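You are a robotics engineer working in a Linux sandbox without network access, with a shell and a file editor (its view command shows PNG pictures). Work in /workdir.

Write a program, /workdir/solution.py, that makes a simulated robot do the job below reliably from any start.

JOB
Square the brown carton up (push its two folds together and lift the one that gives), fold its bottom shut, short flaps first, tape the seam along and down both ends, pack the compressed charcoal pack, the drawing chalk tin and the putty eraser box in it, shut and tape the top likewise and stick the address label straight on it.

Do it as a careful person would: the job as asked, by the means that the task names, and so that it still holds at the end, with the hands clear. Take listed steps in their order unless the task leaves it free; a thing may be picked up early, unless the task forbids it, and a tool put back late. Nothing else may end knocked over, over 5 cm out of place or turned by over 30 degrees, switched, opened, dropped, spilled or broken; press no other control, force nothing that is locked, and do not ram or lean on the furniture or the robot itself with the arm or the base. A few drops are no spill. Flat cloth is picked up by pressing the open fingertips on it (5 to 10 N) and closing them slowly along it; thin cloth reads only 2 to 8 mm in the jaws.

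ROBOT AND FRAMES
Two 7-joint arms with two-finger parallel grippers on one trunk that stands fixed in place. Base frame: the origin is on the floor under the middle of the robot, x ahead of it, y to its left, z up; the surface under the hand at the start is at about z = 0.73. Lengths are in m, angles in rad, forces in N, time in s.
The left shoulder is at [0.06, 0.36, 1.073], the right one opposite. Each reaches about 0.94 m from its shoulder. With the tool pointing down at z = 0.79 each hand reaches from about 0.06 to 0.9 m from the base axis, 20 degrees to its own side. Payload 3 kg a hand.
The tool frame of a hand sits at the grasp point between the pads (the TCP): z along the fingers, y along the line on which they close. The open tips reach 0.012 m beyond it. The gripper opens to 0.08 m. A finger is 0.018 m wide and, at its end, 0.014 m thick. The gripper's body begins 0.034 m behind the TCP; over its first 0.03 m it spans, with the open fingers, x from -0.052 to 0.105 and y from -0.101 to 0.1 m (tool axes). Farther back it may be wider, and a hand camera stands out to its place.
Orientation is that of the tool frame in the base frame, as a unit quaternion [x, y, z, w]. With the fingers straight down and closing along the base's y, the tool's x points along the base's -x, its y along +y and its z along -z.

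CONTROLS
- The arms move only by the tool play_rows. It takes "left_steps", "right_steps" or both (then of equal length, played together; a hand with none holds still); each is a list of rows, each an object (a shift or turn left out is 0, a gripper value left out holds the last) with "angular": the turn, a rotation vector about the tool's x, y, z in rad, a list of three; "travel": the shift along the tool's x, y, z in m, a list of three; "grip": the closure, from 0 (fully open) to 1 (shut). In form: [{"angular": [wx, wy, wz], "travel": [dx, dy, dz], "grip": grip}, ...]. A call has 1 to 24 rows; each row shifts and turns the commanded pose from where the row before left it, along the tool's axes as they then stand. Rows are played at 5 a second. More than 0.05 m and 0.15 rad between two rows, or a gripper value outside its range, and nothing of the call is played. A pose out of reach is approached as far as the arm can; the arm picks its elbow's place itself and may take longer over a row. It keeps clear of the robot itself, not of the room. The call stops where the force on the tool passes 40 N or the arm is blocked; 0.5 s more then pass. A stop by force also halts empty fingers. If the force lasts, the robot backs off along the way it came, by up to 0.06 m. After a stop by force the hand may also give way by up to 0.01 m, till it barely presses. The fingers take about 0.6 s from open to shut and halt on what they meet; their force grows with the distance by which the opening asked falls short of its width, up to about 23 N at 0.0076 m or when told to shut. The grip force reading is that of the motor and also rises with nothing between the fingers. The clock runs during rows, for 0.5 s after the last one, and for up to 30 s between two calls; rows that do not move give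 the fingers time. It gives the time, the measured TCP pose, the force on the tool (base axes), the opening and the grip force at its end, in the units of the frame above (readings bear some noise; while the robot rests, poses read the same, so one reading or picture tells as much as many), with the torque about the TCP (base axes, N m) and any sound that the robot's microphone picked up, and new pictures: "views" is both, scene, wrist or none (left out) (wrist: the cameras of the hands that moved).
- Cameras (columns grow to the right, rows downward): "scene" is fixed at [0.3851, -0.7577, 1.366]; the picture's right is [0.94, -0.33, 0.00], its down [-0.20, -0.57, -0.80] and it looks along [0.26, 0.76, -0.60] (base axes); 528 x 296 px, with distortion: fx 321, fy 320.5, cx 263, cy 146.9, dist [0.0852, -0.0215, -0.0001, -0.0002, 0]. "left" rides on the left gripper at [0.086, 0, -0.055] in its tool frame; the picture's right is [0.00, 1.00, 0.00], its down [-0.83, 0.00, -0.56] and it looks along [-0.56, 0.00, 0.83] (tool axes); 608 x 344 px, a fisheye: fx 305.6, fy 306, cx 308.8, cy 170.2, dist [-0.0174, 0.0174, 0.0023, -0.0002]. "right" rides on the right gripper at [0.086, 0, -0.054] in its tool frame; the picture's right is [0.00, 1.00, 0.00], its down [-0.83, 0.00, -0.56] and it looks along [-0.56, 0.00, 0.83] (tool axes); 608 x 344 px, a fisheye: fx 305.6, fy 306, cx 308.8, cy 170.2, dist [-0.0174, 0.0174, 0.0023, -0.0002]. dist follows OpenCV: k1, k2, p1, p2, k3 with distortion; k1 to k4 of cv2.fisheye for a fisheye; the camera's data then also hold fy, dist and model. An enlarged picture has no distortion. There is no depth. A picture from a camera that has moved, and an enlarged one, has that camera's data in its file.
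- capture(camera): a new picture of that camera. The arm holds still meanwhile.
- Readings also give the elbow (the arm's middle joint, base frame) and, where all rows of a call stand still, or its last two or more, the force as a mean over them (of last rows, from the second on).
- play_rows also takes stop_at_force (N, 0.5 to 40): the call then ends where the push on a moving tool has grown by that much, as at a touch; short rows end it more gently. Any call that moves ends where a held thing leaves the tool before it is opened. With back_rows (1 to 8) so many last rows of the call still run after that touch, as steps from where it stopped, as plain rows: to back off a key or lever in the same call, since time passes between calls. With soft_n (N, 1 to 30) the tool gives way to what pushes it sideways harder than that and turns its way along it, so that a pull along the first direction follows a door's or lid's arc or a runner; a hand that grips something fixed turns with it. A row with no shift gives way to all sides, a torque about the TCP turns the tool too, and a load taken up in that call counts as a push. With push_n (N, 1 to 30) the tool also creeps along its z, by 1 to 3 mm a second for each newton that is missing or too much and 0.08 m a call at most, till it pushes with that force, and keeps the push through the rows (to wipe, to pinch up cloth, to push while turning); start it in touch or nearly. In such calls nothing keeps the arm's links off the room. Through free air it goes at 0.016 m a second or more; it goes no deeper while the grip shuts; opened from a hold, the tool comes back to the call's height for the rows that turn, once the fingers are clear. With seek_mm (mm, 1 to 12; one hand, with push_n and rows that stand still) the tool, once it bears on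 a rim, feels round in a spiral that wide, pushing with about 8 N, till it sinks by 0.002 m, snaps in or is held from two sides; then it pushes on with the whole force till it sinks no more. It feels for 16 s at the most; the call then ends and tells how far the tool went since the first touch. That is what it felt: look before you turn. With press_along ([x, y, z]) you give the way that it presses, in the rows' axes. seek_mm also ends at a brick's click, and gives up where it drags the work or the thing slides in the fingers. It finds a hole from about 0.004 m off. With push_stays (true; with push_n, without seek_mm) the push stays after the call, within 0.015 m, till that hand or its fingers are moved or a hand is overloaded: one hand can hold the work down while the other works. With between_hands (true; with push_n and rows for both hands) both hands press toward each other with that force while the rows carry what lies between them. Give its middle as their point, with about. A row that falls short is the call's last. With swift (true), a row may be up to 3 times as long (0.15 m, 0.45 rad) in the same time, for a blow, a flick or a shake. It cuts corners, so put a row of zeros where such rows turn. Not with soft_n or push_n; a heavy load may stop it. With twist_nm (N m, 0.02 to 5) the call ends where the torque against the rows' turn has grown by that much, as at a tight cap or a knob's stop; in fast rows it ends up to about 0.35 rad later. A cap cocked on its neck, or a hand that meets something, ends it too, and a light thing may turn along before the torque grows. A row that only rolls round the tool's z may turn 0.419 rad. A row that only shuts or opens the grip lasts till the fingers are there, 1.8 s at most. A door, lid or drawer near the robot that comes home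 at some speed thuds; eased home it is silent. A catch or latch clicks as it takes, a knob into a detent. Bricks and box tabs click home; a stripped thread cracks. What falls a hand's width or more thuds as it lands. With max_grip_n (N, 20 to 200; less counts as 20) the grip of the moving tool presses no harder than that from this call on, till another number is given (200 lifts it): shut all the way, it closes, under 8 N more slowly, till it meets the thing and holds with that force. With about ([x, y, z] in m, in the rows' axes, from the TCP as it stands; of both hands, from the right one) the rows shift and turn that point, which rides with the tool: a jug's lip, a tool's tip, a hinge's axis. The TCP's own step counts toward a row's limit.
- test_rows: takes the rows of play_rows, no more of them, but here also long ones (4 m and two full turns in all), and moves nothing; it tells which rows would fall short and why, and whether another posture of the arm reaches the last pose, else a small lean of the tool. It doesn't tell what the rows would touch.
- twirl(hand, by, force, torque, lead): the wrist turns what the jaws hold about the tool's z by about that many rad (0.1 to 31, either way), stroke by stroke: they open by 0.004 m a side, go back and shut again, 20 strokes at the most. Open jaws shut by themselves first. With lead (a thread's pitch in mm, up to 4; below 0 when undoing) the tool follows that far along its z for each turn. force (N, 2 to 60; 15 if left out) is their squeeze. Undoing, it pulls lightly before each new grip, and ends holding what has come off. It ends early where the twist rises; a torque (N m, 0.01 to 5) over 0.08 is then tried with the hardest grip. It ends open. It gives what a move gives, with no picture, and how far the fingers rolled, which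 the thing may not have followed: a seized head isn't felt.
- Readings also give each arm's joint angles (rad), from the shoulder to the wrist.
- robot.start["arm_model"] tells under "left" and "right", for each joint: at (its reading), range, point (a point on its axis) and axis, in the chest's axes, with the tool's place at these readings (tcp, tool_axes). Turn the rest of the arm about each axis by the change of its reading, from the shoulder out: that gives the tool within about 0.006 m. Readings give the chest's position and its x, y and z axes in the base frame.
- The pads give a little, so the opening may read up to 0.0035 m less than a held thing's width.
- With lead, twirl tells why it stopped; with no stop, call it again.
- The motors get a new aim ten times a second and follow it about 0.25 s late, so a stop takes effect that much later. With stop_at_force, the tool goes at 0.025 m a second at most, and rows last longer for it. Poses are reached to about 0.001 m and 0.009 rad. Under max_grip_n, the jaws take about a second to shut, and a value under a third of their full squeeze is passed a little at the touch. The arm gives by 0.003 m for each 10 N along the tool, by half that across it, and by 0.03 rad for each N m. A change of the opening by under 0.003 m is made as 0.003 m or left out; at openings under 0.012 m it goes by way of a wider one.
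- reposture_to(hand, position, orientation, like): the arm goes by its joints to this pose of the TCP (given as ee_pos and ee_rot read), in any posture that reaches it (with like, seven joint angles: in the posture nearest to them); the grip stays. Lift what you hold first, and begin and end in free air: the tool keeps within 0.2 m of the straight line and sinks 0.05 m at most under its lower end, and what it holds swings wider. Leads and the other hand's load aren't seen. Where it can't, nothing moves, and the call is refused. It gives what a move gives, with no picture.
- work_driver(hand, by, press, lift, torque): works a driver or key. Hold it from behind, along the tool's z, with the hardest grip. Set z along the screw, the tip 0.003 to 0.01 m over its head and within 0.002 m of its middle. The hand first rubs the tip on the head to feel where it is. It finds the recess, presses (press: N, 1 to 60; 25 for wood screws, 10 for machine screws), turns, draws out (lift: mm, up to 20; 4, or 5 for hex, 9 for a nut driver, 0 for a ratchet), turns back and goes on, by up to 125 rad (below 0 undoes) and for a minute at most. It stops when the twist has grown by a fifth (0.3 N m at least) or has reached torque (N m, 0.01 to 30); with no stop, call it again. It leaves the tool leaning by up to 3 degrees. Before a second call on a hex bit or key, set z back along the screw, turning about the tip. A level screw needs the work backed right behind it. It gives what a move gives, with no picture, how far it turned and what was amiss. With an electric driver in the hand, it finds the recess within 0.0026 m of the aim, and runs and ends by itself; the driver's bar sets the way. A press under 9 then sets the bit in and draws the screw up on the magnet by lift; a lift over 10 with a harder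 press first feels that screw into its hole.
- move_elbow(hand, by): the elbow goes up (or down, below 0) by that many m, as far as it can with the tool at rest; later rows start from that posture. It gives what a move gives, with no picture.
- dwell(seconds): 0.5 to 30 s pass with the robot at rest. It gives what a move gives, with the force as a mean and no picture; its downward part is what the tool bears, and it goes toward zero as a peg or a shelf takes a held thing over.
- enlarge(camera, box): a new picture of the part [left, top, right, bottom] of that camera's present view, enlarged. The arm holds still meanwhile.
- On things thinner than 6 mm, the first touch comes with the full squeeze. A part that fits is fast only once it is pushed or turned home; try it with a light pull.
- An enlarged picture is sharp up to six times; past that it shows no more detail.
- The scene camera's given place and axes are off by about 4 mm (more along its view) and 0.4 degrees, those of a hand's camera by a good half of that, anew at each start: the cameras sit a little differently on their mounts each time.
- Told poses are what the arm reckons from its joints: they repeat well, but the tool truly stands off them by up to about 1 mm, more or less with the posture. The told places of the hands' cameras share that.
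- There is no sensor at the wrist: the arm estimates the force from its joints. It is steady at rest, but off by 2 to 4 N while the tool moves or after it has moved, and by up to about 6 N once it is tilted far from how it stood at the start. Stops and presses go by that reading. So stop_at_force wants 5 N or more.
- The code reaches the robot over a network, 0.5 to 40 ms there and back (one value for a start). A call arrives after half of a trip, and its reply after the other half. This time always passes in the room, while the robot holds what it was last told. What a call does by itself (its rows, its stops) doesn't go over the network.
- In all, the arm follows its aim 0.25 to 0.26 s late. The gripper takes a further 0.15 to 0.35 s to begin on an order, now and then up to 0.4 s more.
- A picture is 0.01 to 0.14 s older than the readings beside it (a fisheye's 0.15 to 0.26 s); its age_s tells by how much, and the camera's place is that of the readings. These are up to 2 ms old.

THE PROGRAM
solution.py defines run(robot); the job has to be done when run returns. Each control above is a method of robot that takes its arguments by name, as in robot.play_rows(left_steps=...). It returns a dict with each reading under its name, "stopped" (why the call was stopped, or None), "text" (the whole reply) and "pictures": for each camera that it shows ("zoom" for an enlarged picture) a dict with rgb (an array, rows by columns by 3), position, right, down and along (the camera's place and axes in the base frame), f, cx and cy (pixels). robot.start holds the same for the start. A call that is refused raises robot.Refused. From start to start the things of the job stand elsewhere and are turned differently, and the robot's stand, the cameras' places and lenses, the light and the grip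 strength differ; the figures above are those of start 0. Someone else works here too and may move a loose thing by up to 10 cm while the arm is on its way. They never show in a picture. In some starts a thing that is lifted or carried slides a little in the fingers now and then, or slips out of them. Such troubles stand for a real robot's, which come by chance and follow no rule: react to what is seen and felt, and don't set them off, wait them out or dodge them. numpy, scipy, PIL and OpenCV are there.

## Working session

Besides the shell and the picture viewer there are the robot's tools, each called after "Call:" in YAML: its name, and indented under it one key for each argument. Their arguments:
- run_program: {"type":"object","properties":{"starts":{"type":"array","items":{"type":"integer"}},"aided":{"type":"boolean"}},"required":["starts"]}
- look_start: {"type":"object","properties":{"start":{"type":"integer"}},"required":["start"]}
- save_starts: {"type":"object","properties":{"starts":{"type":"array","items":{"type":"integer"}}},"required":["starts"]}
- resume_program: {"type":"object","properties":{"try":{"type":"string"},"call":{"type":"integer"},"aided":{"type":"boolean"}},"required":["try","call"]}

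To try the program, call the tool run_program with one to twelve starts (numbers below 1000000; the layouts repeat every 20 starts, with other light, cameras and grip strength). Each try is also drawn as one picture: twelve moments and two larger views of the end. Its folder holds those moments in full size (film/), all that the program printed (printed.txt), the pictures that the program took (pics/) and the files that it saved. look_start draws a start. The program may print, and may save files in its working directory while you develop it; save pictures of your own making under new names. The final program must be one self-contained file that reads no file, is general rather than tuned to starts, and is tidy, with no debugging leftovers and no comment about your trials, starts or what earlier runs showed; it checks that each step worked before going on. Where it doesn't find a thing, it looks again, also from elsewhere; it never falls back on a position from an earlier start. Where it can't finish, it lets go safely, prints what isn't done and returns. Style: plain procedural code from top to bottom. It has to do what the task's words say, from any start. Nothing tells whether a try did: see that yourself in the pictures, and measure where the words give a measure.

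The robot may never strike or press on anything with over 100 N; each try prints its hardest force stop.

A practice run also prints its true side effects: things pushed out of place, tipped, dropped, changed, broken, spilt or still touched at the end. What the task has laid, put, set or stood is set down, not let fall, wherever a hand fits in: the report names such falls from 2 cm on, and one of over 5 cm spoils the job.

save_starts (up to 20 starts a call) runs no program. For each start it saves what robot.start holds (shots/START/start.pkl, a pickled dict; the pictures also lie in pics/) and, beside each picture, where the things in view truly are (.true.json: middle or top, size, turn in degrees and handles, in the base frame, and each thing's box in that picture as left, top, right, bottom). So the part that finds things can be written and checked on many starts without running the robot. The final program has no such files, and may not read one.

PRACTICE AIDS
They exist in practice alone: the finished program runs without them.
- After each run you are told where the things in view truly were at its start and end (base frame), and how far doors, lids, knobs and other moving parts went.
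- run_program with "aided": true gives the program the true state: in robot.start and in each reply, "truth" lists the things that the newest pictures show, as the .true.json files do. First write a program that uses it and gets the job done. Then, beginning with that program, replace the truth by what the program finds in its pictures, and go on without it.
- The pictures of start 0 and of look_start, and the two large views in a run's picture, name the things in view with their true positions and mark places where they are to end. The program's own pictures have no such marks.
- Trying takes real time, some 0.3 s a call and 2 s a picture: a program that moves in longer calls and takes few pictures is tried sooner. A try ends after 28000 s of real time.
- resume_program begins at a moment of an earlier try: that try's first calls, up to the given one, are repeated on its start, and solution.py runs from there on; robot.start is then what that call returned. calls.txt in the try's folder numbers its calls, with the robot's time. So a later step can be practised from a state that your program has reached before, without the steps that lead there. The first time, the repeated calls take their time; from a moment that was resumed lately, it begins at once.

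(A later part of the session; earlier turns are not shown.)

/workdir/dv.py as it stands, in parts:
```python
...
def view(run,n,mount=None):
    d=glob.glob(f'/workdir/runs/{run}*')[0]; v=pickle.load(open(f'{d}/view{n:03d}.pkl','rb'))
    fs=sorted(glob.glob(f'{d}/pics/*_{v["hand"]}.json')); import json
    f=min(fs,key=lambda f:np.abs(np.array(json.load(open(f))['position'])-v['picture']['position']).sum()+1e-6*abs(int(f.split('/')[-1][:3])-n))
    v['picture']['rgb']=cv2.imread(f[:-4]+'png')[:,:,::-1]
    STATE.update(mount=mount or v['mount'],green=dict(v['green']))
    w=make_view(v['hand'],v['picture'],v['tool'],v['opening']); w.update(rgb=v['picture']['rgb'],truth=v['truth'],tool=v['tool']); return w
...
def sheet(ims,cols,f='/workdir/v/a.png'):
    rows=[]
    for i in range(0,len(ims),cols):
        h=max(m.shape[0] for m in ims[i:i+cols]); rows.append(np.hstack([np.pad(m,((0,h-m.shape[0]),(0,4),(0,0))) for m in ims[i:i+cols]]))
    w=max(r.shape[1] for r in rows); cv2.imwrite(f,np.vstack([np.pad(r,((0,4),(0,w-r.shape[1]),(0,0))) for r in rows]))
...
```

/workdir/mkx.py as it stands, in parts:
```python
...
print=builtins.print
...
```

Call:
run_program:
  starts: [75,36,72,105,106,107]
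  aided: true

```text
start 75: the program ran to its end; ended at 800 s after 441 calls; force stops 0; side effects: none; picture: runs/104_start75/film.png
truly, at the start (base frame, m): brown carton middle [0.638, -0.183, 0.732], turned -75.0 degrees; compressed charcoal pack middle [0.643, 0.151, 0.76], turned -79.0 degrees; brown carton inside top [0.6, -0.193, 0.813], turned -75.0 degrees; drawing chalk tin middle [0.552, 0.148, 0.759], turned -79.0 degrees; putty eraser box middle [0.584, 0.037, 0.765], turned 11.0 degrees; address label middle [0.772, 0.076, 0.805], turned -80.0 degrees; brown carton back bottom flap middle [0.595, -0.36, 0.741], turned to 0.0 degrees (shut 90.0, open 0.0); brown carton back wall middle [0.679, -0.338, 0.741], turned to 178.0 degrees (shut 90.0, open 0.0); brown carton front bottom flap middle [0.554, -0.205, 0.732], turned to 0.0 degrees (shut 90.0, open 0.0); brown carton left bottom flap middle [0.55, -0.175, 0.738], turned to 0.0 degrees (shut 90.0, open 0.0); brown carton left wall middle [0.63, -0.154, 0.738], turned to 2.0 degrees (shut 90.0, open 0.0); brown carton back top flap middle [0.762, -0.316, 0.741], turned to 0.0 degrees (shut 90.0, open 0.0); order board middle [0.605, 0.113, 0.746], turned -79.0 degrees; brown carton front top flap middle [0.721, -0.161, 0.732], turned to 0.0 degrees (shut 90.0, open 0.0); brown carton left top flap middle [0.71, -0.133, 0.738], turned to 0.0 degrees (shut 90.0, open 0.0); label feeder middle [0.798, 0.081, 0.767], turned -80.0 degrees
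truly, at the end (base frame, m): brown carton middle [0.625, -0.307, 0.777], turned 179.0 degrees; address label middle [0.616, -0.185, 0.825], turned -91.0 degrees; order board middle [0.605, 0.113, 0.746], turned -79.0 degrees; red tape gun middle [0.685, -0.513, 0.759], turned 4.0 degrees; brown carton front top flap middle [0.626, -0.266, 0.823], turned to 90.2 degrees (shut 90.0, open 0.0)
truly, parts that move: brown carton back bottom flap turns from 90 (shut) to 0 (open) degrees: 0 at the start, -2.4 to 90.3 on the way, 90 at the end; brown carton back wall turns from 90 (shut) to 0 (open) degrees: 178 at the start, 45 to 178 on the way, 92.4 at the end; brown carton front bottom flap turns from 90 (shut) to 0 (open) degrees: 0 at the start, 0 to 90.2 on the way, 90 at the end; brown carton left bottom flap turns from 90 (shut) to 0 (open) degrees: 0 at the start, 0 to 148.6 on the way, 89.7 at the end; brown carton left wall turns from 90 (shut) to 0 (open) degrees: 2 at the start, 2 to 135 on the way, 87.6 at the end; brown carton back top flap turns from 90 (shut) to 0 (open) degrees: 0 at the start, -84.8 to 90.3 on the way, 90.3 at the end; brown carton front top flap turns from 90 (shut) to 0 (open) degrees: 0 at the start, -86.4 to 90.3 on the way, 90.2 at the end; brown carton left top flap turns from 90 (shut) to 0 (open) degrees: 0 at the start, 0 to 149.2 on the way, 90 at the end
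[20 #441] The carton is packed, taped and labelled.
[20 #441] end #441 t800 cpu 22

start 36: the program ran to its end; ended at 900 s after 497 calls; force stops 0; side effects: none; picture: runs/104_start36/film.png
truly, at the start (base frame, m): brown carton middle [0.644, -0.19, 0.732], turned -71.0 degrees; compressed charcoal pack middle [0.647, 0.13, 0.76], turned -87.0 degrees; brown carton inside top [0.606, -0.203, 0.813], turned -71.0 degrees; drawing chalk tin middle [0.556, 0.14, 0.759], turned -87.0 degrees; putty eraser box middle [0.573, 0.025, 0.765], turned 3.0 degrees; address label middle [0.771, 0.109, 0.805], turned -105.0 degrees; order board middle [0.604, 0.097, 0.746], turned -87.0 degrees; label feeder middle [0.797, 0.102, 0.767], turned -105.0 degrees; brown carton left bottom flap middle [0.556, -0.189, 0.738], turned to 0.0 degrees (shut 90.0, open 0.0); brown carton front bottom flap middle [0.562, -0.219, 0.732], turned to 0.0 degrees (shut 90.0, open 0.0); brown carton left wall middle [0.633, -0.162, 0.738], turned to 2.0 degrees (shut 90.0, open 0.0); brown carton back bottom flap middle [0.616, -0.37, 0.741], turned to 0.0 degrees (shut 90.0, open 0.0); brown carton back wall middle [0.697, -0.341, 0.741], turned to 178.0 degrees (shut 90.0, open 0.0); brown carton left top flap middle [0.711, -0.134, 0.738], turned to 0.0 degrees (shut 90.0, open 0.0); brown carton front top flap middle [0.725, -0.161, 0.732], turned to 0.0 degrees (shut 90.0, open 0.0)
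truly, at the end (base frame, m): brown carton middle [0.624, -0.308, 0.777], turned 180.0 degrees; address label middle [0.619, -0.185, 0.825], turned -90.0 degrees; order board middle [0.604, 0.097, 0.746], turned -87.0 degrees; brown carton front top flap middle [0.625, -0.268, 0.823], turned to 90.2 degrees (shut 90.0, open 0.0); red tape gun middle [0.731, -0.514, 0.759], turned 17.0 degrees
truly, parts that move: brown carton left bottom flap turns from 90 (shut) to 0 (open) degrees: 0 at the start, 0 to 152 on the way, 89.7 at the end; brown carton front bottom flap turns from 90 (shut) to 0 (open) degrees: 0 at the start, 0 to 90.3 on the way, 90 at the end; brown carton left wall turns from 90 (shut) to 0 (open) degrees: 2 at the start, 2 to 135 on the way, 89 at the end; brown carton back bottom flap turns from 90 (shut) to 0 (open) degrees: 0 at the start, -2.4 to 90.3 on the way, 90 at the end; brown carton back wall turns from 90 (shut) to 0 (open) degrees: 178 at the start, 45 to 178 on the way, 91 at the end; brown carton left top flap turns from 90 (shut) to 0 (open) degrees: 0 at the start, 0 to 150.7 on the way, 90 at the end; brown carton front top flap turns from 90 (shut) to 0 (open) degrees: 0 at the start, -85.2 to 90.3 on the way, 90.2 at the end; brown carton back top flap turns from 90 (shut) to 0 (open) degrees: 0 at the start, -85.1 to 90.3 on the way, 90.3 at the end
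[7 #147] Trouble: the tape did not take on the carton's far end
[20 #497] The carton is packed, taped and labelled.
[20 #497] end #497 t900 cpu 23

start 72: the program ran to its end; ended at 837 s after 461 calls; force stops 0; side effects: none; picture: runs/104_start72/film.png
truly, at the start (base frame, m): brown carton middle [0.537, -0.163, 0.732], turned -90.0 degrees; compressed charcoal pack middle [0.551, 0.132, 0.76], turned -88.0 degrees; brown carton inside top [0.498, -0.163, 0.813], turned -90.0 degrees; drawing chalk tin middle [0.461, 0.143, 0.759], turned -88.0 degrees; putty eraser box middle [0.475, 0.029, 0.765], turned 2.0 degrees; address label middle [0.655, 0.07, 0.805], turned -87.0 degrees; label feeder middle [0.681, 0.071, 0.767], turned -87.0 degrees; brown carton back bottom flap middle [0.451, -0.323, 0.741], turned to 0.0 degrees (shut 90.0, open 0.0); brown carton back wall middle [0.538, -0.323, 0.741], turned to 178.0 degrees (shut 90.0, open 0.0); brown carton right bottom flap middle [0.455, -0.353, 0.735], turned to -0.0 degrees (shut 90.0, open 0.0); brown carton right wall middle [0.538, -0.353, 0.735], turned to 2.0 degrees (shut 90.0, open 0.0); order board middle [0.508, 0.1, 0.746], turned -88.0 degrees; brown carton back top flap middle [0.624, -0.323, 0.741], turned to 0.0 degrees (shut 90.0, open 0.0); brown carton front bottom flap middle [0.451, -0.163, 0.732], turned to 0.0 degrees (shut 90.0, open 0.0); brown carton left bottom flap middle [0.455, -0.133, 0.738], turned to 0.0 degrees (shut 90.0, open 0.0); brown carton left wall middle [0.537, -0.133, 0.738], turned to 2.0 degrees (shut 90.0, open 0.0)
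truly, at the end (base frame, m): brown carton middle [0.624, -0.306, 0.777], turned -180.0 degrees; address label middle [0.615, -0.186, 0.825], turned -90.0 degrees; order board middle [0.508, 0.1, 0.746], turned -88.0 degrees; red tape gun middle [0.587, -0.537, 0.759], turned 2.0 degrees; label feeder middle [0.681, 0.071, 0.767], turned -87.0 degrees; brown carton front top flap middle [0.624, -0.266, 0.823], turned to 90.2 degrees (shut 90.0, open 0.0)
truly, parts that move: brown carton back bottom flap turns from 90 (shut) to 0 (open) degrees: 0 at the start, -2.4 to 90.2 on the way, 90 at the end; brown carton back wall turns from 90 (shut) to 0 (open) degrees: 178 at the start, 45 to 178 on the way, 90.9 at the end; brown carton right bottom flap turns from 90 (shut) to 0 (open) degrees: -0 at the start, -0 to 149.1 on the way, 89.7 at the end; brown carton right wall turns from 90 (shut) to 0 (open) degrees: 2 at the start, 2 to 135 on the way, 89.1 at the end; brown carton back top flap turns from 90 (shut) to 0 (open) degrees: 0 at the start, -84.1 to 90.3 on the way, 90.2 at the end; brown carton front bottom flap turns from 90 (shut) to 0 (open) degrees: 0 at the start, -0.3 to 90.2 on the way, 90 at the end; brown carton left bottom flap turns from 90 (shut) to 0 (open) degrees: 0 at the start, 0 to 150.6 on the way, 89.7 at the end; brown carton left wall turns from 90 (shut) to 0 (open) degrees: 2 at the start, 2 to 135 on the way, 89.1 at the end
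[20 #461] The carton is packed, taped and labelled.
[20 #461] end #461 t837 cpu 22

start 105: the program ran to its end; ended at 808 s after 446 calls; force stops 0; side effects: none; picture: runs/104_start105/film.png
truly, at the start (base frame, m): brown carton middle [0.684, -0.128, 0.732], turned -107.0 degrees; compressed charcoal pack middle [0.567, 0.132, 0.76], turned 92.0 degrees; brown carton inside top [0.646, -0.116, 0.813], turned -107.0 degrees; drawing chalk tin middle [0.658, 0.12, 0.759], turned 92.0 degrees; putty eraser box middle [0.644, 0.235, 0.765], turned -178.0 degrees; address label middle [0.784, 0.107, 0.805], turned -120.0 degrees; brown carton back bottom flap middle [0.554, -0.255, 0.741], turned to 0.0 degrees (shut 90.0, open 0.0); order board middle [0.611, 0.164, 0.746], turned 92.0 degrees; brown carton right bottom flap middle [0.549, -0.285, 0.735], turned to -0.0 degrees (shut 90.0, open 0.0); brown carton back wall middle [0.636, -0.28, 0.741], turned to 178.0 degrees (shut 90.0, open 0.0); brown carton right wall middle [0.627, -0.309, 0.735], turned to 2.0 degrees (shut 90.0, open 0.0); brown carton front bottom flap middle [0.602, -0.102, 0.732], turned to 0.0 degrees (shut 90.0, open 0.0); brown carton left bottom flap middle [0.614, -0.074, 0.738], turned to 0.0 degrees (shut 90.0, open 0.0); brown carton back top flap middle [0.719, -0.306, 0.741], turned to 0.0 degrees (shut 90.0, open 0.0); brown carton right top flap middle [0.706, -0.334, 0.735], turned to -0.0 degrees (shut 90.0, open 0.0); brown carton left wall middle [0.693, -0.099, 0.738], turned to 2.0 degrees (shut 90.0, open 0.0)
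truly, at the end (base frame, m): brown carton middle [0.622, -0.254, 0.777], turned 179.0 degrees; address label middle [0.784, 0.107, 0.805], turned -120.0 degrees; brown carton back top flap middle [0.617, -0.131, 0.823], turned to 90.3 degrees (shut 90.0, open 0.0); brown carton back wall middle [0.618, -0.09, 0.777], turned to 92.4 degrees (shut 90.0, open 0.0); brown carton right top flap middle [0.549, -0.17, 0.819], turned to 90.0 degrees (shut 90.0, open 0.0); brown carton left top flap middle [0.691, -0.175, 0.819], turned to 90.6 degrees (shut 90.0, open 0.0); order board middle [0.615, 0.164, 0.746], turned 92.0 degrees; brown carton front top flap middle [0.623, -0.213, 0.823], turned to 90.3 degrees (shut 90.0, open 0.0); brown carton right wall middle [0.508, -0.17, 0.777], turned to 87.6 degrees (shut 90.0, open 0.0); label feeder middle [0.807, 0.094, 0.767], turned -120.0 degrees; red tape gun middle [0.812, -0.357, 0.779], turned -169.0 degrees
truly, parts that move: brown carton back bottom flap turns from 90 (shut) to 0 (open) degrees: 0 at the start, -2.4 to 90.3 on the way, 90 at the end; brown carton right bottom flap turns from 90 (shut) to 0 (open) degrees: -0 at the start, -0 to 151.2 on the way, 89.7 at the end; brown carton back wall turns from 90 (shut) to 0 (open) degrees: 178 at the start, 45 to 178 on the way, 92.4 at the end; brown carton right wall turns from 90 (shut) to 0 (open) degrees: 2 at the start, 2 to 135 on the way, 87.6 at the end; brown carton front bottom flap turns from 90 (shut) to 0 (open) degrees: 0 at the start, 0 to 90.3 on the way, 90 at the end; brown carton left bottom flap turns from 90 (shut) to 0 (open) degrees: 0 at the start, 0 to 150.6 on the way, 89.7 at the end; brown carton back top flap turns from 90 (shut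) to 0 (open) degrees: 0 at the start, -84.8 to 90.3 on the way, 90.3 at the end; brown carton right top flap turns from 90 (shut) to 0 (open) degrees: -0 at the start, -0 to 148.8 on the way, 90 at the end
[15 #391] Trouble: stopped in row 16 (left hand): the arm was blocked (forearm on something outside); the commanded pose is now the measured one
[15 #397] Trouble: stopped in row 3 (left hand): the arm was blocked; the commanded pose is now the measured one
[15 #398] Trouble: stopped in row 3 (left hand): the arm was blocked; the commanded pose is now the measured one
[15 #399] Trouble: stopped in row 3 (left hand): the arm was blocked; the commanded pose is now the measured one
[15 #400] Trouble: stopped in row 2 (left hand): the arm was blocked; the commanded pose is now the measured one
[15 #401] Trouble: stopped in row 3 (left hand): the arm was blocked; the commanded pose is now the measured one
[15 #402] Trouble: stopped in row 3 (left hand): the arm was blocked; the commanded pose is now the measured one
[15 #403] Trouble: stopped in row 3 (left hand): the arm was blocked; the commanded pose is now the measured one
[15 #404] Trouble: stopped in row 2 (left hand): the arm was blocked; the commanded pose is now the measured one
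[15 #405] Trouble: stopped in row 3 (left hand): the arm was blocked; the commanded pose is now the measured one
[15 #406] Trouble: stopped in row 3 (left hand): the arm was blocked; the commanded pose is now the measured one
[15 #407] Trouble: stopped in row 3 (left hand): the arm was blocked (forearm on something outside); the commanded pose is now the measured one
[15 #442] Trouble: stopped in row 16 (left hand): the arm was blocked; the commanded pose is now the measured one
[15 #444] Trouble: the tape gun slipped out of the jaws
[15 #445] Trouble: stopped in row 3 (left hand): the arm was blocked (forearm on something outside); the commanded pose is now the measured one
[15 #446] Trouble: stopped in row 3 (left hand): the arm was blocked; the commanded pose is now the measured one
[15 #446] Not done: tape the top; take the label; lay the label on the carton; press the label on; put the tape gun back; take the hands clear
[15 #446] end #446 t808 cpu 21

start 106: the program ran to its end; ended at 548 s after 291 calls; force stops 0; side effects: none; picture: runs/104_start106/film.png
truly, at the start (base frame, m): brown carton middle [0.562, -0.218, 0.732], turned -10.0 degrees; compressed charcoal pack middle [0.501, 0.088, 0.76], turned 84.0 degrees; brown carton inside top [0.555, -0.257, 0.813], turned -10.0 degrees; drawing chalk tin middle [0.589, 0.064, 0.759], turned 84.0 degrees; putty eraser box middle [0.59, 0.179, 0.765], turned 174.0 degrees; address label middle [0.724, 0.109, 0.805], turned -96.0 degrees; order board middle [0.548, 0.113, 0.746], turned 84.0 degrees; brown carton left bottom flap middle [0.518, -0.294, 0.738], turned to 0.0 degrees (shut 90.0, open 0.0); label feeder middle [0.75, 0.106, 0.767], turned -96.0 degrees; brown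 carton front bottom flap middle [0.547, -0.303, 0.732], turned to 0.0 degrees (shut 90.0, open 0.0); brown carton left wall middle [0.532, -0.213, 0.738], turned to 2.0 degrees (shut 90.0, open 0.0); brown carton back bottom flap middle [0.705, -0.33, 0.741], turned to 0.0 degrees (shut 90.0, open 0.0); brown carton left top flap middle [0.546, -0.132, 0.738], turned to 0.0 degrees (shut 90.0, open 0.0); brown carton back wall middle [0.719, -0.245, 0.741], turned to 178.0 degrees (shut 90.0, open 0.0); brown carton front top flap middle [0.576, -0.133, 0.732], turned to 0.0 degrees (shut 90.0, open 0.0); brown carton back top flap middle [0.734, -0.16, 0.741], turned to 0.0 degrees (shut 90.0, open 0.0)
truly, at the end (base frame, m): brown carton middle [0.561, -0.282, 0.777], turned 180.0 degrees; compressed charcoal pack middle [0.56, -0.16, 0.793], turned 87.0 degrees; brown carton inside top [0.561, -0.2, 0.738], turned 180.0 degrees; drawing chalk tin middle [0.593, 0.064, 0.759], turned 85.0 degrees; putty eraser box middle [0.594, 0.18, 0.765], turned 175.0 degrees; address label middle [0.724, 0.109, 0.805], turned -96.0 degrees; brown carton back top flap middle [0.555, -0.088, 0.85], turned to -47.6 degrees (shut 90.0, open 0.0); order board middle [0.554, 0.114, 0.746], turned 85.0 degrees; brown carton front top flap middle [0.561, -0.312, 0.85], turned to -48.6 degrees (shut 90.0, open 0.0); red tape gun middle [0.614, -0.749, 0.759], turned 0.0 degrees; brown carton back wall middle [0.555, -0.118, 0.777], turned to 92.4 degrees (shut 90.0, open 0.0); brown carton right top flap middle [0.446, -0.2, 0.86], turned to 0.0 degrees (shut 90.0, open 0.0); label feeder middle [0.75, 0.106, 0.767], turned -96.0 degrees
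truly, parts that move: brown carton left bottom flap turns from 90 (shut) to 0 (open) degrees: 0 at the start, 0 to 148.5 on the way, 89.9 at the end; brown carton front bottom flap turns from 90 (shut) to 0 (open) degrees: 0 at the start, 0 to 90.3 on the way, 90.2 at the end; brown carton left wall turns from 90 (shut) to 0 (open) degrees: 2 at the start, 2 to 135 on the way, 87.6 at the end; brown carton back bottom flap turns from 90 (shut) to 0 (open) degrees: 0 at the start, -2.5 to 90.3 on the way, 90.1 at the end; brown carton left top flap turns from 90 (shut) to 0 (open) degrees: 0 at the start, 0 to 0 on the way, 0 at the end; brown carton back wall turns from 90 (shut) to 0 (open) degrees: 178 at the start, 45 to 178 on the way, 92.4 at the end; brown carton front top flap turns from 90 (shut) to 0 (open) degrees: 0 at the start, -84.8 to 2.7 on the way, -48.6 at the end; brown carton back top flap turns from 90 (shut) to 0 (open) degrees: 0 at the start, -82.8 to 0.9 on the way, -47.6 at the end
[10 #242] Trouble: the charcoal pack is not seen in the carton
[10 #258] Trouble: the charcoal pack is not to be seen
[10 #273] Trouble: the charcoal pack is not to be seen
[10 #288] Trouble: the charcoal pack is not to be seen
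[10 #291] Not done: pack the charcoal pack; pack the chalk tin; pack the eraser box; fold the top's short flaps; fold the top's long flaps; tape the top; take the label; 
[10 #291] end #291 t548 cpu 30

start 107: the program ran to its end; ended at 497 s after 266 calls; force stops 0; side effects: none; picture: runs/104_start107/film.png
truly, at the start (base frame, m): brown carton middle [0.543, -0.155, 0.732], turned -90.0 degrees; compressed charcoal pack middle [0.552, 0.13, 0.76], turned -90.0 degrees; brown carton inside top [0.503, -0.155, 0.813], turned -90.0 degrees; drawing chalk tin middle [0.462, 0.145, 0.759], turned -90.0 degrees; putty eraser box middle [0.472, 0.03, 0.765], turned 0.0 degrees; address label middle [0.66, 0.09, 0.805], turned -90.0 degrees; label feeder middle [0.686, 0.09, 0.767], turned -90.0 degrees; order board middle [0.507, 0.1, 0.746], turned -90.0 degrees; brown carton back wall middle [0.543, -0.315, 0.741], turned to 178.0 degrees (shut 90.0, open 0.0); brown carton back bottom flap middle [0.457, -0.315, 0.741], turned to 0.0 degrees (shut 90.0, open 0.0); brown carton right bottom flap middle [0.461, -0.345, 0.735], turned to -0.0 degrees (shut 90.0, open 0.0); brown carton back top flap middle [0.629, -0.315, 0.741], turned to 0.0 degrees (shut 90.0, open 0.0); brown carton front bottom flap middle [0.457, -0.155, 0.732], turned to 0.0 degrees (shut 90.0, open 0.0); brown carton left wall middle [0.543, -0.125, 0.738], turned to 2.0 degrees (shut 90.0, open 0.0); brown carton left bottom flap middle [0.461, -0.125, 0.738], turned to 0.0 degrees (shut 90.0, open 0.0); brown carton front top flap middle [0.629, -0.155, 0.732], turned to 0.0 degrees (shut 90.0, open 0.0)
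truly, at the end (base frame, m): brown carton middle [0.589, -0.3, 0.856], turned -1.0 degrees; compressed charcoal pack middle [0.552, 0.13, 0.76], turned -90.0 degrees; brown carton inside top [0.59, -0.219, 0.896], turned -1.0 degrees; drawing chalk tin middle [0.462, 0.145, 0.759], turned -90.0 degrees; putty eraser box middle [0.472, 0.03, 0.765], turned 0.0 degrees; address label middle [0.66, 0.09, 0.805], turned -90.0 degrees; order board middle [0.507, 0.1, 0.746], turned -90.0 degrees; brown carton front bottom flap middle [0.589, -0.268, 0.927], turned to 53.0 degrees (shut 90.0, open 0.0); brown carton back bottom flap middle [0.597, -0.169, 0.927], turned to 53.1 degrees (shut 90.0, open 0.0); red tape gun middle [0.566, -0.748, 0.759], turned 0.0 degrees; label feeder middle [0.686, 0.09, 0.767], turned -90.0 degrees; brown carton back wall middle [0.597, -0.137, 0.856], turned to 92.4 degrees (shut 90.0, open 0.0); brown carton left bottom flap middle [0.522, -0.22, 0.899], turned to 89.0 degrees (shut 90.0, open 0.0); brown carton left wall middle [0.481, -0.217, 0.856], turned to 87.6 degrees (shut 90.0, open 0.0); brown carton front top flap middle [0.589, -0.3, 0.77], turned to 1.1 degrees (shut 90.0, open 0.0)
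truly, parts that move: brown carton back wall turns from 90 (shut) to 0 (open) degrees: 178 at the start, 45 to 178 on the way, 92.4 at the end; brown carton back bottom flap turns from 90 (shut) to 0 (open) degrees: 0 at the start, -2.5 to 90 on the way, 53.1 at the end; brown carton right bottom flap turns from 90 (shut) to 0 (open) degrees: -0 at the start, -0 to 147.4 on the way, 89.3 at the end; brown carton back top flap turns from 90 (shut) to 0 (open) degrees: 0 at the start, 0 to 1.3 on the way, 0.9 at the end; brown carton front bottom flap turns from 90 (shut) to 0 (open) degrees: 0 at the start, -0.2 to 90 on the way, 53 at the end; brown carton left wall turns from 90 (shut) to 0 (open) degrees: 2 at the start, 2 to 135 on the way, 87.6 at the end; brown carton left bottom flap turns from 90 (shut) to 0 (open) degrees: 0 at the start, 0 to 147.2 on the way, 89 at the end; brown carton front top flap turns from 90 (shut) to 0 (open) degrees: 0 at the start, 0 to 1.1 on the way, 1.1 at the end
[7 #151] Trouble: the tape did not take on the carton's far end
[7 #187] Trouble: the tape did not take on the carton's far end
[7 #221] Trouble: the tape did not take on the carton's far end
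[7 #257] Trouble: the tape did not take on the carton's far end
[7 #266] Not done: tape the bottom; turn the carton over; open the top; pack the charcoal pack; pack the chalk tin; pack the eraser box; fold the top's short flaps; fold 
[7 #266] end #266 t497 cpu 14
```

```bash
cd /workdir && for r in 107 36 75 72 105 106; do echo == $r; grep -E "PRESS|GAINS|Trouble|^== (7|15)" runs/104_start$r/dbg.txt | cut -c1-70 | tr '\n' ';' | cut -c1-900; echo; done; ./lg 104_start107 140 153 | cut -c1-220
```

```text
== 107
== 7 tape the bottom  #126 t240;PRESS 0.118 2.4 0.0219 20.7;PRESS 0.116 3.8 0.0219 20.9;PRESS 0.114 3.8 0.0222 21.5;PRESS 0.112 3.8 0.0222 20.8;Trouble: the tape did not take on the carton's far end;PRESS 0.118 3.7 0.0219 21.2;PRESS 0.116 4.0 0.0222 20.9;PRESS 0.114 4.1 0.0222 20.5;PRESS 0.112 4.4 0.0225 21.1;Trouble: the tape did not take on the carton's far end;PRESS 0.118 3.9 0.0222 21.0;PRESS 0.116 3.9 0.0222 20.5;PRESS 0.114 4.0 0.0222 20.7;PRESS 0.112 4.0 0.0225 21.4;Trouble: the tape did not take on the carton's far end;PRESS 0.118 1.9 0.0219 21.0;PRESS 0.116 2.9 0.0219 20.7;PRESS 0.114 3.3 0.0222 20.8;PRESS 0.112 3.2 0.0222 21.3;Trouble: the tape did not take on the carton's far end;

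== 36
== 7 tape the bottom  #122 t221;PRESS 0.118 3.3 0.0221 22.0;PRESS 0.116 3.6 0.0221 22.2;PRESS 0.114 4.0 0.0224 22.0;PRESS 0.112 4.2 0.0226 21.8;Trouble: the tape did not take on the carton's far end;PRESS 0.118 3.8 0.0221 21.4;PRESS 0.116 3.8 0.0221 21.6;PRESS 0.114 3.6 0.0226 22.0;PRESS 0.112 3.9 0.0226 22.0;PRESS -0.118 5.4 0.0224 22.3;GAINS [0.49 0.48 0.47 0.48 0.48 0.5  0.5  0.51 0.51 0.5  0.59];GAINS [0.52 0.44 0.41 0.4 ];GAINS [0.21 0.19 0.19 0.18];== 15 tape the top  #394 t712;PRESS 0.118 4.4 0.0221 22.0;PRESS 0.116 5.0 0.0224 21.5;PRESS 0.114 5.5 0.0226 21.9;PRESS -0.118 6.1 0.0221 22.1;GAINS [0.49 0.5  0.51 0.49 0.51 0.52 0.53 0.52 0.52 0.52 0.59];GAINS [0.42 0.35 0.32 0.31];GAINS [0.18 0.17 0.15 0.17];

== 75
== 7 tape the bottom  #122 t223;PRESS 0.118 4.5 0.022 22.1;PRESS 0.116 4.6 0.0224 22.1;PRESS 0.114 3.7 0.0224 21.7;PRESS 0.112 4.1 0.0228 22.1;PRESS -0.118 5.6 0.022 22.1;GAINS [0.54 0.54 0.53 0.54 0.54 0.54 0.53 0.53 0.52 0.52 0.67];GAINS [0.61 0.5  0.43 0.4 ];GAINS [0.21 0.22 0.21 0.19];== 15 tape the top  #339 t618;PRESS 0.118 3.7 0.0224 22.3;PRESS 0.116 4.1 0.0224 21.8;PRESS 0.114 4.1 0.0224 22.5;PRESS 0.112 3.7 0.0228 21.7;PRESS -0.118 3.5 0.022 22.1;PRESS -0.116 5.0 0.022 21.9;GAINS [0.51 0.52 0.53 0.54 0.54 0.55 0.55 0.53 0.53 0.53 0.6 ];GAINS [0.52 0.4  0.36 0.35];GAINS [0.26 0.18 0.17 0.17];

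== 72
== 7 tape the bottom  #128 t238;PRESS 0.118 4.4 0.0221 23.8;PRESS 0.116 4.1 0.0224 23.9;PRESS 0.114 3.8 0.0224 24.0;PRESS 0.112 4.4 0.0228 24.2;PRESS -0.118 4.0 0.0221 24.1;PRESS -0.116 4.5 0.0221 24.5;PRESS -0.114 5.2 0.0224 23.6;GAINS [0.56 0.57 0.58 0.58 0.57 0.56 0.55 0.55 0.53 0.53 0.58];GAINS [0.5  0.42 0.4  0.4 ];GAINS [0.15 0.17 0.17 0.17];== 15 tape the top  #352 t644;PRESS 0.118 4.3 0.0221 24.4;PRESS 0.116 4.0 0.0224 24.2;PRESS 0.114 4.6 0.0224 24.0;PRESS 0.112 4.2 0.0228 23.9;PRESS -0.118 4.9 0.0224 24.4;PRESS -0.116 4.8 0.0224 24.7;PRESS -0.114 4.8 0.0228 24.2;PRESS -0.112 6.0 0.0235 24.2;GAINS [0.51 0.54 0.56 0.56 0.56 0.56 0.55 0.54 0.53 0.53 0.6 ];GAINS [0.41 0.36 0.33 0.33];GAINS [0.21 0.18 0.18 0.18];

== 105
== 7 tape the bottom  #127 t232;PRESS 0.118 4.4 0.022 29.6;PRESS 0.116 5.1 0.022 29.7;PRESS -0.118 6.5 0.022 29.7;GAINS [0.53 0.52 0.5  0.51 0.52 0.54 0.53 0.54 0.54 0.54 0.66];GAINS [0.53 0.43 0.39 0.37];GAINS [0.24 0.26 0.24 0.24];== 15 tape the top  #355 t658;PRESS 0.118 3.7 0.022 29.7;PRESS 0.116 4.6 0.022 29.7;PRESS 0.114 4.2 0.022 29.6;PRESS 0.112 4.9 0.0222 30.4;Trouble: stopped in row 16 (left hand): the arm was blocked (forearm o;Trouble: stopped in row 3 (left hand): the arm was blocked; the comman;Trouble: stopped in row 3 (left hand): the arm was blocked; the comman;Trouble: stopped in row 3 (left hand): the arm was blocked; the comman;Trouble: stopped in row 2 (left hand): the arm was blocked; the comman;Trouble: stopped in row 3 (left hand): the arm was blocked; the comman;Trouble: stopped in row 3 (left hand): the arm was blocked; the comman;Trouble: stopped in row 3 (left

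== 106
== 7 tape the bottom  #126 t237;PRESS 0.118 5.8 0.0218 40.1;PRESS -0.118 5.5 0.0218 39.9;GAINS [0.56 0.55 0.55 0.55 0.56 0.55 0.54 0.53 0.52 0.51 0.6 ];GAINS [0.61 0.5  0.43 0.4 ];GAINS [0.16 0.18 0.17 0.16];Trouble: the charcoal pack is not seen in the carton;Trouble: the charcoal pack is not to be seen;Trouble: the charcoal pack is not to be seen;Trouble: the charcoal pack is not to be seen;

140 t264 set_jaws:415| R[0.534,-0.7628,0.7586] F[-1.7,0.3,-1.4] o0.0222 | bbf=89 fbf=89 lbf=90 lw=88 rbf=90 c[0.619,-0.301,0.856] y0 t90 | 
142 t265 take_gun:860| R[0.5338,-0.7629,0.7829] F[-2.1,0.7,-6.0] o0.0219 | bbf=89 fbf=89 lbf=90 lw=88 rbf=90 c[0.619,-0.301,0.856] y0 t90 | 
143 t267 run_gun:1213| R[0.6262,-0.5143,0.7828] F[-1.3,-0.1,-7.1] o0.0219 | bbf=89 fbf=89 lbf=90 lw=88 rbf=90 c[0.619,-0.301,0.856] y0 t90 | 
144 t272 run_gun:1214| R[0.7452,-0.4379,1.0523] F[-4.7,-1.9,-9.1] o0.0219 | bbf=90 fbf=89 lbf=90 lw=88 rbf=90 c[0.619,-0.301,0.856] y0 t90 | 
145 t274 roll:1168| R[0.7949,-0.2181,1.0289] F[-7.1,-1.9,-8.7] o0.0219 | bbf=89 fbf=89 lbf=90 lw=88 rbf=90 c[0.619,-0.301,0.856] y0 t90 | 
147 t275 roll:1168| R[0.7789,-0.2181,1.0291] F[-4.2,-0.8,-7.9] o0.0219 | bbf=89 fbf=89 lbf=90 lw=88 rbf=90 c[0.619,-0.301,0.856] y0 t90 | 
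148 t276 roll:1168| R[0.7764,-0.2177,1.0288] F[-3.3,-0.4,-8.8] o0.0219 | bbf=89 fbf=89 lbf=90 lw=88 rbf=90 c[0.619,-0.301,0.856] y0 t90 | 
149 t277 roll:1168| R[0.7745,-0.2182,1.029] F[-2.5,0.1,-8.9] o0.0222 | bbf=89 fbf=89 lbf=90 lw=88 rbf=90 c[0.619,-0.301,0.856] y0 t90 | 
150 t278 roll:1168| R[0.7724,-0.2179,1.0293] F[-2.2,-0.4,-9.2] o0.0222 | bbf=89 fbf=89 lbf=90 lw=88 rbf=90 c[0.618,-0.301,0.856] y0 t90 | 
151 t282 roll:1168| R[0.763,-0.2177,1.0976] F[-5.9,-2.3,-7.7] o0.0219 | bbf=89 fbf=89 lbf=90 lw=88 rbf=90 c[0.618,-0.301,0.856] y0 t90 | 
152 t286 let_go:1502| R[0.7626,-0.4387,1.1771] F[-5.2,0.2,-7.4] o0.0219 | bbf=89 fbf=89 lbf=90 lw=88 rbf=90 c[0.618,-0.301,0.856] y0 t90 | 
153 t291 travel:486| R[0.5322,-0.7646,0.7829] F[-1.9,2.4,-5.7] o0.0219 | bbf=89 fbf=89 lbf=90 lw=88 rbf=90 c[0.618,-0.301,0.856] y0 t90 | 
```

```bash
cd /workdir && grep -E "^(38[6-9]|39[0-9]|40[0-9]) " runs/104_start105/log.txt | cut -c1-260 | sed 's/bbf=.*c\[/c[/'; grep places runs/104_start105/dbg.txt
```

```text
386 t706 play roll:1168<press_on_lid:1188 | R[0.7597, -0.1721, 1.0111] F[-0.3, -4.5, 1.9] o0.0220 E[ 0.34 -0.37  1.25] | c[0.621, -0.253, 0.777] y179 t90 | 
387 t706 play roll:1168<press_on_lid:1188 | R[0.7604, -0.1726, 1.0108] F[-0.3, -3.9, 5.1] o0.0220 E[ 0.34 -0.37  1.25] | c[0.621, -0.253, 0.777] y179 t90 | heard: rip
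388 t708 play roll:1168<press_on_lid:1188 | R[0.76, -0.1726, 1.0107] F[0.5, -4.3, 8.5] o0.0220 E[ 0.34 -0.37  1.25] | c[0.621, -0.253, 0.777] y179 t90 | 
389 t709 play roll:1168<run_gun:1222 | R[0.7167, -0.1718, 1.011] F[1.9, -4.8, 7.2] o0.0220 E[ 0.31 -0.37  1.28] | c[0.621, -0.253, 0.777] y179 t90 | heard: rip
390 t711 play run_gun:1224<tape_seam:1253 | L[0.5636, -0.1725, 0.8477] F[-1.8, -0.6, -0.5] o0.0640 E[0.26 0.17 1.25] | c[0.621, -0.253, 0.777] y179 t90 | 
391 t714 play run_gun:1225<tape_seam:1253 | L[0.6215, 0.0013, 0.9026] F[-2.5, -2.4, -1.2] o0.0640 E[0.34 0.46 1.2 ] | c[0.621, -0.253, 0.777] y179 t90 | the left forearm leant on something, up to 33 N stops so far: 1 st
392 t719 play let_go:1502<<module>:74 | R[0.7163, -0.3928, 1.0904] F[-1.8, -3.9, -1.4] o0.0220 E[ 0.3  -0.45  1.27] | c[0.621, -0.253, 0.777] y179 t90 | the left forearm leant on something, up to 19 N heard: snap stops 
393 t724 play travel:486<lay_gun:865 | R[0.626, -0.7047, 0.7873] F[-0.7, 2.4, -3.8] o0.0220 E[ 0.33 -0.44  1.23] | c[0.621, -0.253, 0.777] y179 t90 | the left forearm leant on something, up to 17 N stops so far: 1
394 t726 play lay_gun:866<let_go:1503 | R[0.6278, -0.7058, 0.7577] F[0.3, 0.9, 0.2] o0.0220 E[ 0.34 -0.44  1.22] | c[0.621, -0.253, 0.777] y179 t90 | the left forearm leant on something, up to 17 N stops so far: 1
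395 t727 play set_jaws:415<release:429 | R[0.6282, -0.7053, 0.7566] F[-0.2, 0.2, 1.2] o0.0559 E[ 0.34 -0.44  1.22] | c[0.621, -0.253, 0.777] y179 t90 | the left forearm leant on something, up to 16 N stops so far: 1
396 t729 play lay_gun:869<let_go:1503 | R[0.6281, -0.7063, 0.9274] F[-1.1, -0.3, 0.3] o0.0559 E[ 0.29 -0.42  1.3 ] | c[0.621, -0.253, 0.777] y179 t90 | the left forearm leant on something, up to 20 N stops so far: 1
397 t730 play let_go:1511<<module>:74 | L[0.6187, -0.0006, 0.9086] F[-0.9, -1.2, -0.4] o0.0640 E[0.34 0.46 1.21] R[0.6282, -0.7062, 0.9347] F[-0.5, 1.0, 0.6] o0.0559 E[ 0.28 -0.42  1.3 ] | c[0.621, -0.253, 0.777] y179 t
398 t731 play let_go:1511<<module>:74 | L[0.6178, -0.002, 0.9152] F[-0.7, -0.9, 0.1] o0.0640 E[0.34 0.46 1.21] R[0.6279, -0.7066, 0.9433] F[-1.0, 0.5, -0.5] o0.0559 E[ 0.28 -0.42  1.3 ] | c[0.621, -0.253, 0.777] y179 t9
399 t732 play let_go:1511<<module>:74 | L[0.6141, -0.0048, 0.9291] F[-1.9, -1.5, -0.5] o0.0640 E[0.34 0.46 1.22] R[0.6286, -0.7069, 0.9575] F[-1.0, 0.2, -0.7] o0.0559 E[ 0.28 -0.42  1.31] | c[0.621, -0.253, 0.777] y179 
400 t733 play straighten:466<travel:482 | L[0.6129, -0.0073, 0.9453] F[-1.9, -0.7, 1.5] o0.0640 E[0.33 0.46 1.22] | c[0.621, -0.253, 0.777] y179 t90 | the left forearm leant on something, up to 40 N stops so far: 5 stop
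401 t734 play let_go:1511<<module>:74 | L[0.6121, -0.0089, 0.9533] F[-1.9, -1.2, -0.9] o0.0640 E[0.33 0.46 1.23] R[0.6283, -0.7073, 0.9678] F[-0.4, 0.9, 0.5] o0.0559 E[ 0.27 -0.42  1.31] | c[0.621, -0.253, 0.777] y179 t
402 t735 play let_go:1511<<module>:74 | L[0.6103, -0.0105, 0.9631] F[-1.7, -2.3, 0.1] o0.0640 E[0.33 0.46 1.23] R[0.6287, -0.7079, 0.9777] F[-0.5, 1.2, -0.2] o0.0559 E[ 0.27 -0.42  1.32] | c[0.621, -0.253, 0.777] y179 t
403 t736 play let_go:1511<<module>:74 | L[0.609, -0.0121, 0.9722] F[-2.1, -1.0, -0.9] o0.0640 E[0.33 0.46 1.23] R[0.6285, -0.7072, 0.985] F[-2.4, -1.0, -0.1] o0.0559 E[ 0.27 -0.42  1.32] | c[0.621, -0.253, 0.777]
404 t737 play straighten:466<travel:482 | L[0.6091, -0.0121, 0.9772] F[0.6, 0.1, -2.0] o0.0640 E[0.33 0.46 1.23] | c[0.621, -0.253, 0.777] y179 t90 | the left forearm leant on something, up to 36 N stops so far: 
405 t738 play let_go:1511<<module>:74 | L[0.6063, -0.0144, 0.9905] F[-2.2, -1.0, 1.3] o0.0640 E[0.32 0.46 1.24] R[0.6286, -0.707, 0.998] F[-0.6, 0.6, 0.8] o0.0559 E[ 0.26 -0.42  1.32] | c[0.621, -0.253, 0.777] y1
406 t739 play let_go:1511<<module>:74 | L[0.6049, -0.0154, 0.9995] F[-1.6, 0.1, -0.2] o0.0640 E[0.32 0.46 1.24] R[0.6283, -0.7077, 1.0093] F[-1.1, 0.0, -1.1] o0.0559 E[ 0.26 -0.42  1.32] | c[0.621, -0.253, 0.777]
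407 t741 play let_go:1511<<module>:74 | L[0.6037, -0.0158, 1.0125] F[-1.7, -2.3, -1.0] o0.0640 E[0.31 0.45 1.26] R[0.6285, -0.7082, 1.0231] F[-1.3, -0.7, 1.3] o0.0559 E[ 0.26 -0.42  1.33] | c[0.621, -0.253, 0.777
408 t742 play straighten:466<travel:482 | L[0.6043, -0.0155, 1.0601] F[-4.4, -0.7, -1.0] o0.0640 E[0.3  0.45 1.28] | c[0.621, -0.253, 0.777] y179 t90 | hardest press of base, trunk or arm so far: 35 N stops so fa
409 t745 repo straighten:469<travel:482 | L[0.4686, -0.0222, 1.0984] F[-1.5, -1.0, -1.8] o0.0640 E[0.09 0.33 1.4 ] | c[0.621, -0.253, 0.777] y179 t90 | hardest press of base, trunk or arm so far: 35 N stops so far: 12
  places {'flat': (0.63, -0.273), 'folding': (0.59, -0.16), 'taping': (0.62, -0.17), 'packing': (0.56, -0.17), 'turned': (0.62, -0.235), 'aside': (0.7, -0.68)}
```

```bash
cd /workdir && ./lg 104_start106 218 245 | cut -c1-170; sed -n '/^== 10/,$p' runs/104_start106/dbg.txt | head -30 | cut -c1-160
```

```text
219 t413 repo straighten:469| L[0.4083,-0.0742,1.0982] F[0.6,-2.0,0.0] o0.0720 | bbf=90 btf=-48 fbf=90 ftf=-49 rbf=90 c[0.564,-0.306,0.777] y180 t90 | 
220 t415 travel:486| L[0.4088,-0.073,1.0982] F[0.6,-2.1,0.0] o0.0720 R[0.408,-0.3758,1.0984] F[0.4,-1.4,-0.9] o0.0720 | bbf=90 btf=-48 fbf=90 ftf=-49 rbf=90 c[0.564,-0.30
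223 t419 travel:486| R[0.4813,-0.5798,1.1005] F[-0.7,-0.8,0.2] o0.0720 | bbf=90 btf=-48 ftf=-49 rbf=90 c[0.564,-0.306,0.777] y180 t90 | 
224 t422 travel:486| L[0.6321,0.1149,1.0281] F[2.1,-1.0,1.9] o0.0720 | bbf=90 btf=-48 ftf=-49 lw=88 c[0.564,-0.306,0.777] y180 t90 | 
226 t423 straighten:466| L[0.6322,0.1146,1.0601] F[2.2,-1.0,2.1] o0.0720 | bbf=90 btf=-48 ftf=-49 lw=88 c[0.564,-0.306,0.777] y180 t90 | 
227 t424 repo straighten:469| L[0.4725,0.1049,1.0604] F[2.3,-0.7,2.3] o0.0720 | bbf=90 btf=-48 ftf=-49 c[0.564,-0.306,0.777] y180 t90 | 
228 t426 travel:486| L[0.4742,0.1052,1.0284] F[2.8,-0.5,3.1] o0.0720 | bbf=90 btf=-48 ftf=-49 c[0.564,-0.306,0.777] y180 t90 | 
230 t431 travel:486| L[0.4979,0.0906,0.8924] F[0.2,-2.1,1.8] o0.0659 | bbf=90 btf=-48 ftf=-49 rbf=90 c[0.564,-0.306,0.777] y180 t90 | 
232 t432 take_goods:1388| L[0.5005,0.0873,0.7973] F[1.4,-1.5,0.7] o0.0659 | bbf=90 btf=-48 lbf=90 lw=88 rbf=90 c[0.564,-0.306,0.777] y180 t90 | 
233 t434 take_goods:1389| L[0.5004,0.0871,0.7736] F[2.4,-1.7,4.1] o0.0661 | bbf=90 btf=-48 lbf=90 lw=88 rbf=90 c[0.564,-0.306,0.777] y180 t90 | 
234 t435 set_jaws:415| L[0.5008,0.087,0.7742] F[1.3,-0.7,6.6] o0.0498 | bbf=90 btf=-48 lbf=90 lw=88 rbf=90 c[0.564,-0.306,0.777] y180 t90 | 
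235 t436 take_goods:1391| L[0.5009,0.0875,0.8016] F[3.0,-1.2,0.9] o0.0498 | bbf=90 btf=-48 lbf=90 lw=88 rbf=90 c[0.564,-0.306,0.777] y180 t90 | 
236 t440 travel:486| L[0.5603,-0.2195,0.839] F[1.2,-2.2,3.8] o0.0496 | bbf=90 fbf=90 ftf=-52 lbf=90 lw=88 rbf=90 c[0.562,-0.279,0.82] y179 t106 | 
237 t442 pack:1412| L[0.5602,-0.2205,0.7915] F[0.4,-4.5,25.0] o0.0496 | bbf=90 fbf=90 ftf=-53 lbf=90 lw=88 rbf=90 c[0.562,-0.285,0.792] y180 t95 | 
238 t443 pack:1413| L[0.5607,-0.2201,0.7893] F[2.6,-1.9,2.5] o0.0496 | bbf=90 fbf=90 ftf=-50 lbf=90 lw=88 rbf=90 c[0.561,-0.281,0.785] y180 t93 | stopped in row 1 (left h
239 t444 set_jaws:415| L[0.5605,-0.2201,0.79] F[2.6,-0.7,1.6] o0.0655 | bbf=90 fbf=90 ftf=-49 lbf=90 lw=88 rbf=90 c[0.561,-0.282,0.777] y180 t90 | 
240 t446 pack:1417| L[0.5595,-0.2188,0.8382] F[1.6,-1.8,1.0] o0.0655 | bbf=90 fbf=90 ftf=-49 lbf=90 lw=88 rbf=90 c[0.561,-0.282,0.777] y180 t90 | 
241 t448 travel:486| L[0.5598,-0.219,0.9288] F[1.6,-2.6,1.2] o0.0796 | bbf=90 btf=-48 fbf=90 ftf=-49 lbf=90 lw=88 c[0.561,-0.282,0.777] y180 t90 | 
243 t450 let_go:1511| L[0.5592,-0.2111,0.9672] F[2.1,-0.9,2.0] o0.0796 R[0.4796,-0.5795,1.1402] F[0.4,-0.6,-1.3] o0.0720 | bbf=90 btf=-48 fbf=90 ftf=-49 lbf=90 lw=88 c[0.
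244 t451 straighten:466| L[0.5591,-0.2116,1.06] F[3.0,-2.4,1.7] o0.0796 | bbf=90 btf=-48 fbf=90 ftf=-49 lbf=90 lw=88 c[0.561,-0.282,0.777] y180 t90 | 
245 t454 repo straighten:469| L[0.4798,0.1603,1.1002] F[3.2,-1.2,1.2] o0.0796 | btf=-48 ftf=-49 c[0.561,-0.282,0.777] y180 t90 | 
== 10 pack the charcoal pack  #218 t412
  fit 221 brown upri q0.97 (0.560 -0.225 -0.1) [ 92 -48 -49   2   1] err -1.5 -1.0 -0.1 bbf=90 btf=-48 fbf=90 ftf=-49 rbf=90
  fit 225 white  q1.00 (0.722 0.107 -5.7) err -2.2 -1.7 0.3 
  fit 229 print  q0.02 (0.545 0.084 91.6) err 44.4 -4.2 7.6 
  fit 229 print  q1.00 (0.498 0.087 -95.5) err -3.5 -1.0 0.5 
  fit 229 teal  q0.00 (0.545 0.105 90.0) err -44.0 41.0 6.0 
  fit 229 teal  q0.98 (0.586 0.063 84.3) err -2.7 -0.7 0.3 
  fit 229 yellow  q0.00 (0.545 0.105 90.0) err -45.0 -74.0 -84.0 
  fit 229 yellow  q1.00 (0.587 0.179 174.0) err -2.7 -0.3 -0.0 
  fit 231 print  q1.00 (0.500 0.085 -95.8) err -1.1 -3.1 0.2 
  fit 242 print  q0.22 (0.557 -0.225 90.7) err -3.5 -65.0 3.7 
Trouble: the charcoal pack is not seen in the carton
  fit 249 brown upri q0.97 (0.557 -0.201 0.2) [ 92 -48 -49   2  -1] err -1.3 -1.1 0.2 bbf=90 btf=-48 fbf=90 ftf=-49 rbf=90
  fit 252 print  q0.27 (0.549 -0.205 61.2) err -11.0 -45.4 -25.8 
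  fit 252 print  q0.43 (0.585 -0.144 56.5) err 25.4 16.1 -30.5 
  fit 252 print  q0.28 (0.555 -0.207 61.6) err -5.2 -47.3 -25.4 
  fit 252 print  q0.39 (0.590 -0.143 60.6) err 30.2 16.9 -26.4 
  fit 252 print  q0.22 (0.547 -0.219 61.4) err -13.2 -59.4 -25.6 
  fit 252 print  q0.40 (0.593 -0.143 55.5) err 32.8 16.9 -31.5 
  fit 254 print  q0.28 (0.550 -0.205 66.4) err -9.8 -44.7 -20.6 
  fit 254 print  q0.39 (0.577 -0.144 66.2) err 17.2 16.3 -20.8 
  fit 254 print  q0.14 (0.542 -0.234 65.0) err -18.0 -74.1 -22.0 
  fit 254 print  q0.40 (0.585 -0.138 66.5) err 24.6 21.5 -20.5 
  fit 254 print  q0.26 (0.554 -0.206 67.0) err -5.6 -45.7 -20.0 
  fit 254 print  q0.42 (0.583 -0.140 66.7) err 22.9 19.8 -20.3 
  fit 256 print  q0.23 (0.546 -0.218 71.2) err -14.3 -58.2 -15.8 
  fit 256 print  q0.40 (0.578 -0.142 59.0) err 17.8 18.3 -28.0 
  fit 256 print  q0.20 (0.549 -0.225 72.9) err -11.1 -65.1 -14.1 
  fit 256 print  q0.39 (0.585 -0.139 58.8) err 25.1 20.6 -28.2 
  fit 256 print  q0.22 (0.548 -0.224 72.9) err -11.7 -63.8 -14.1 
```

```bash
cd /workdir && python3 - <<'E'
exec(open('dv.py').read())
ims=[view('104_start106',n)['rgb'][:,:,::-1] for n in (229,231,242,249)]
ims+=[view('104_start107',n)['rgb'][:,:,::-1] for n in (141,146)]
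sheet(ims,2)
for n in (231,242): 
    t=view('104_start106',n)['truth']; print({k:(v['centre'],v['yaw'],v.get('tilt')) for k,v in t.items() if 'char' in k})
E
cat mkx.py; cat x.py; ls runs/104_start107/state*
```

```text
{'compressed charcoal pack': ([0.501, 0.088, 0.76], 84.0, 0)}
{'compressed charcoal pack': ([0.56, -0.16, 0.793], 87.0, 53)}
#!/usr/bin/env python3
# mkx.py <try> <state step> <call> <experiment file>: experiment() runs with that step's STATE, aim = measured
import sys,glob,base64
src=''.join(open(f'/workdir/src/{f}.py').read() for f in ('a_head','b_shapes','c_robot','d_vision','e_steps'))
t,first,call,x=sys.argv[1:]
f=glob.glob(f'/workdir/runs/{t}*/state_{int(first):02d}_*.pkl')[0]
res=base64.b64encode(open(f,'rb').read()).decode()
src+=f'\n\nFIRST,LAST,FIRST_CALL,RESYNC,RESUME=0,99,{call},{int(f[:-4].split("_")[-1])!=int(call)},{res!r}\n'+open('/workdir/src/z_dbg.py').read()+'''
print=builtins.print
def zoom(name,c,half=0.25):
    p=DBG.get('scene') or call('capture',camera='scene')['pictures']['scene']; DBG['scene']=p
    d=np.array(c)-p['position']; z=d@p['along']; u=p['cx']+p['f']*(d@p['right'])/z; v=p['cy']+p['f']*(d@p['down'])/z; r=p['f']*half/z
    cv2.imwrite(name+'.png',np.asarray(call('enlarge',camera='scene',box=[int(b) for b in (max(0,u-r),max(0,v-r),min(527,u+r),min(295,v+r))])['pictures']['zoom']['rgb'])[:,:,::-1])
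def snap(name,hand): cv2.imwrite(name+'.png',np.asarray(call('capture',camera=hand)['pictures'][hand]['rgb'])[:,:,::-1])
'''+open(x).read()+'\ndef _run(robot):\n    begin(robot); experiment()\n'
open('/workdir/solution.py','w').write(src); compile(src,'solution.py','exec')
_move=move
K=[0]
def move(hand,*p,**o):
    r=_move(hand,*p,**o)
    import sys
    if sys._getframe(1).f_code.co_name=='lay_label':
        zoom('z%d'%K[0],label_place()[:3,3]+(-0.01,0,0.03),0.16); K[0]+=1
    return r
def experiment():
    take_label(); lay_label(); press_label(); gun_back(); rest(*HANDS)
runs/104_start107/state_00_0.pkl
runs/104_start107/state_01_10.pkl
runs/104_start107/state_02_24.pkl
runs/104_start107/state_03_24.pkl
runs/104_start107/state_04_61.pkl
runs/104_start107/state_05_80.pkl
runs/104_start107/state_06_102.pkl
runs/104_start107/state_07_126.pkl
```

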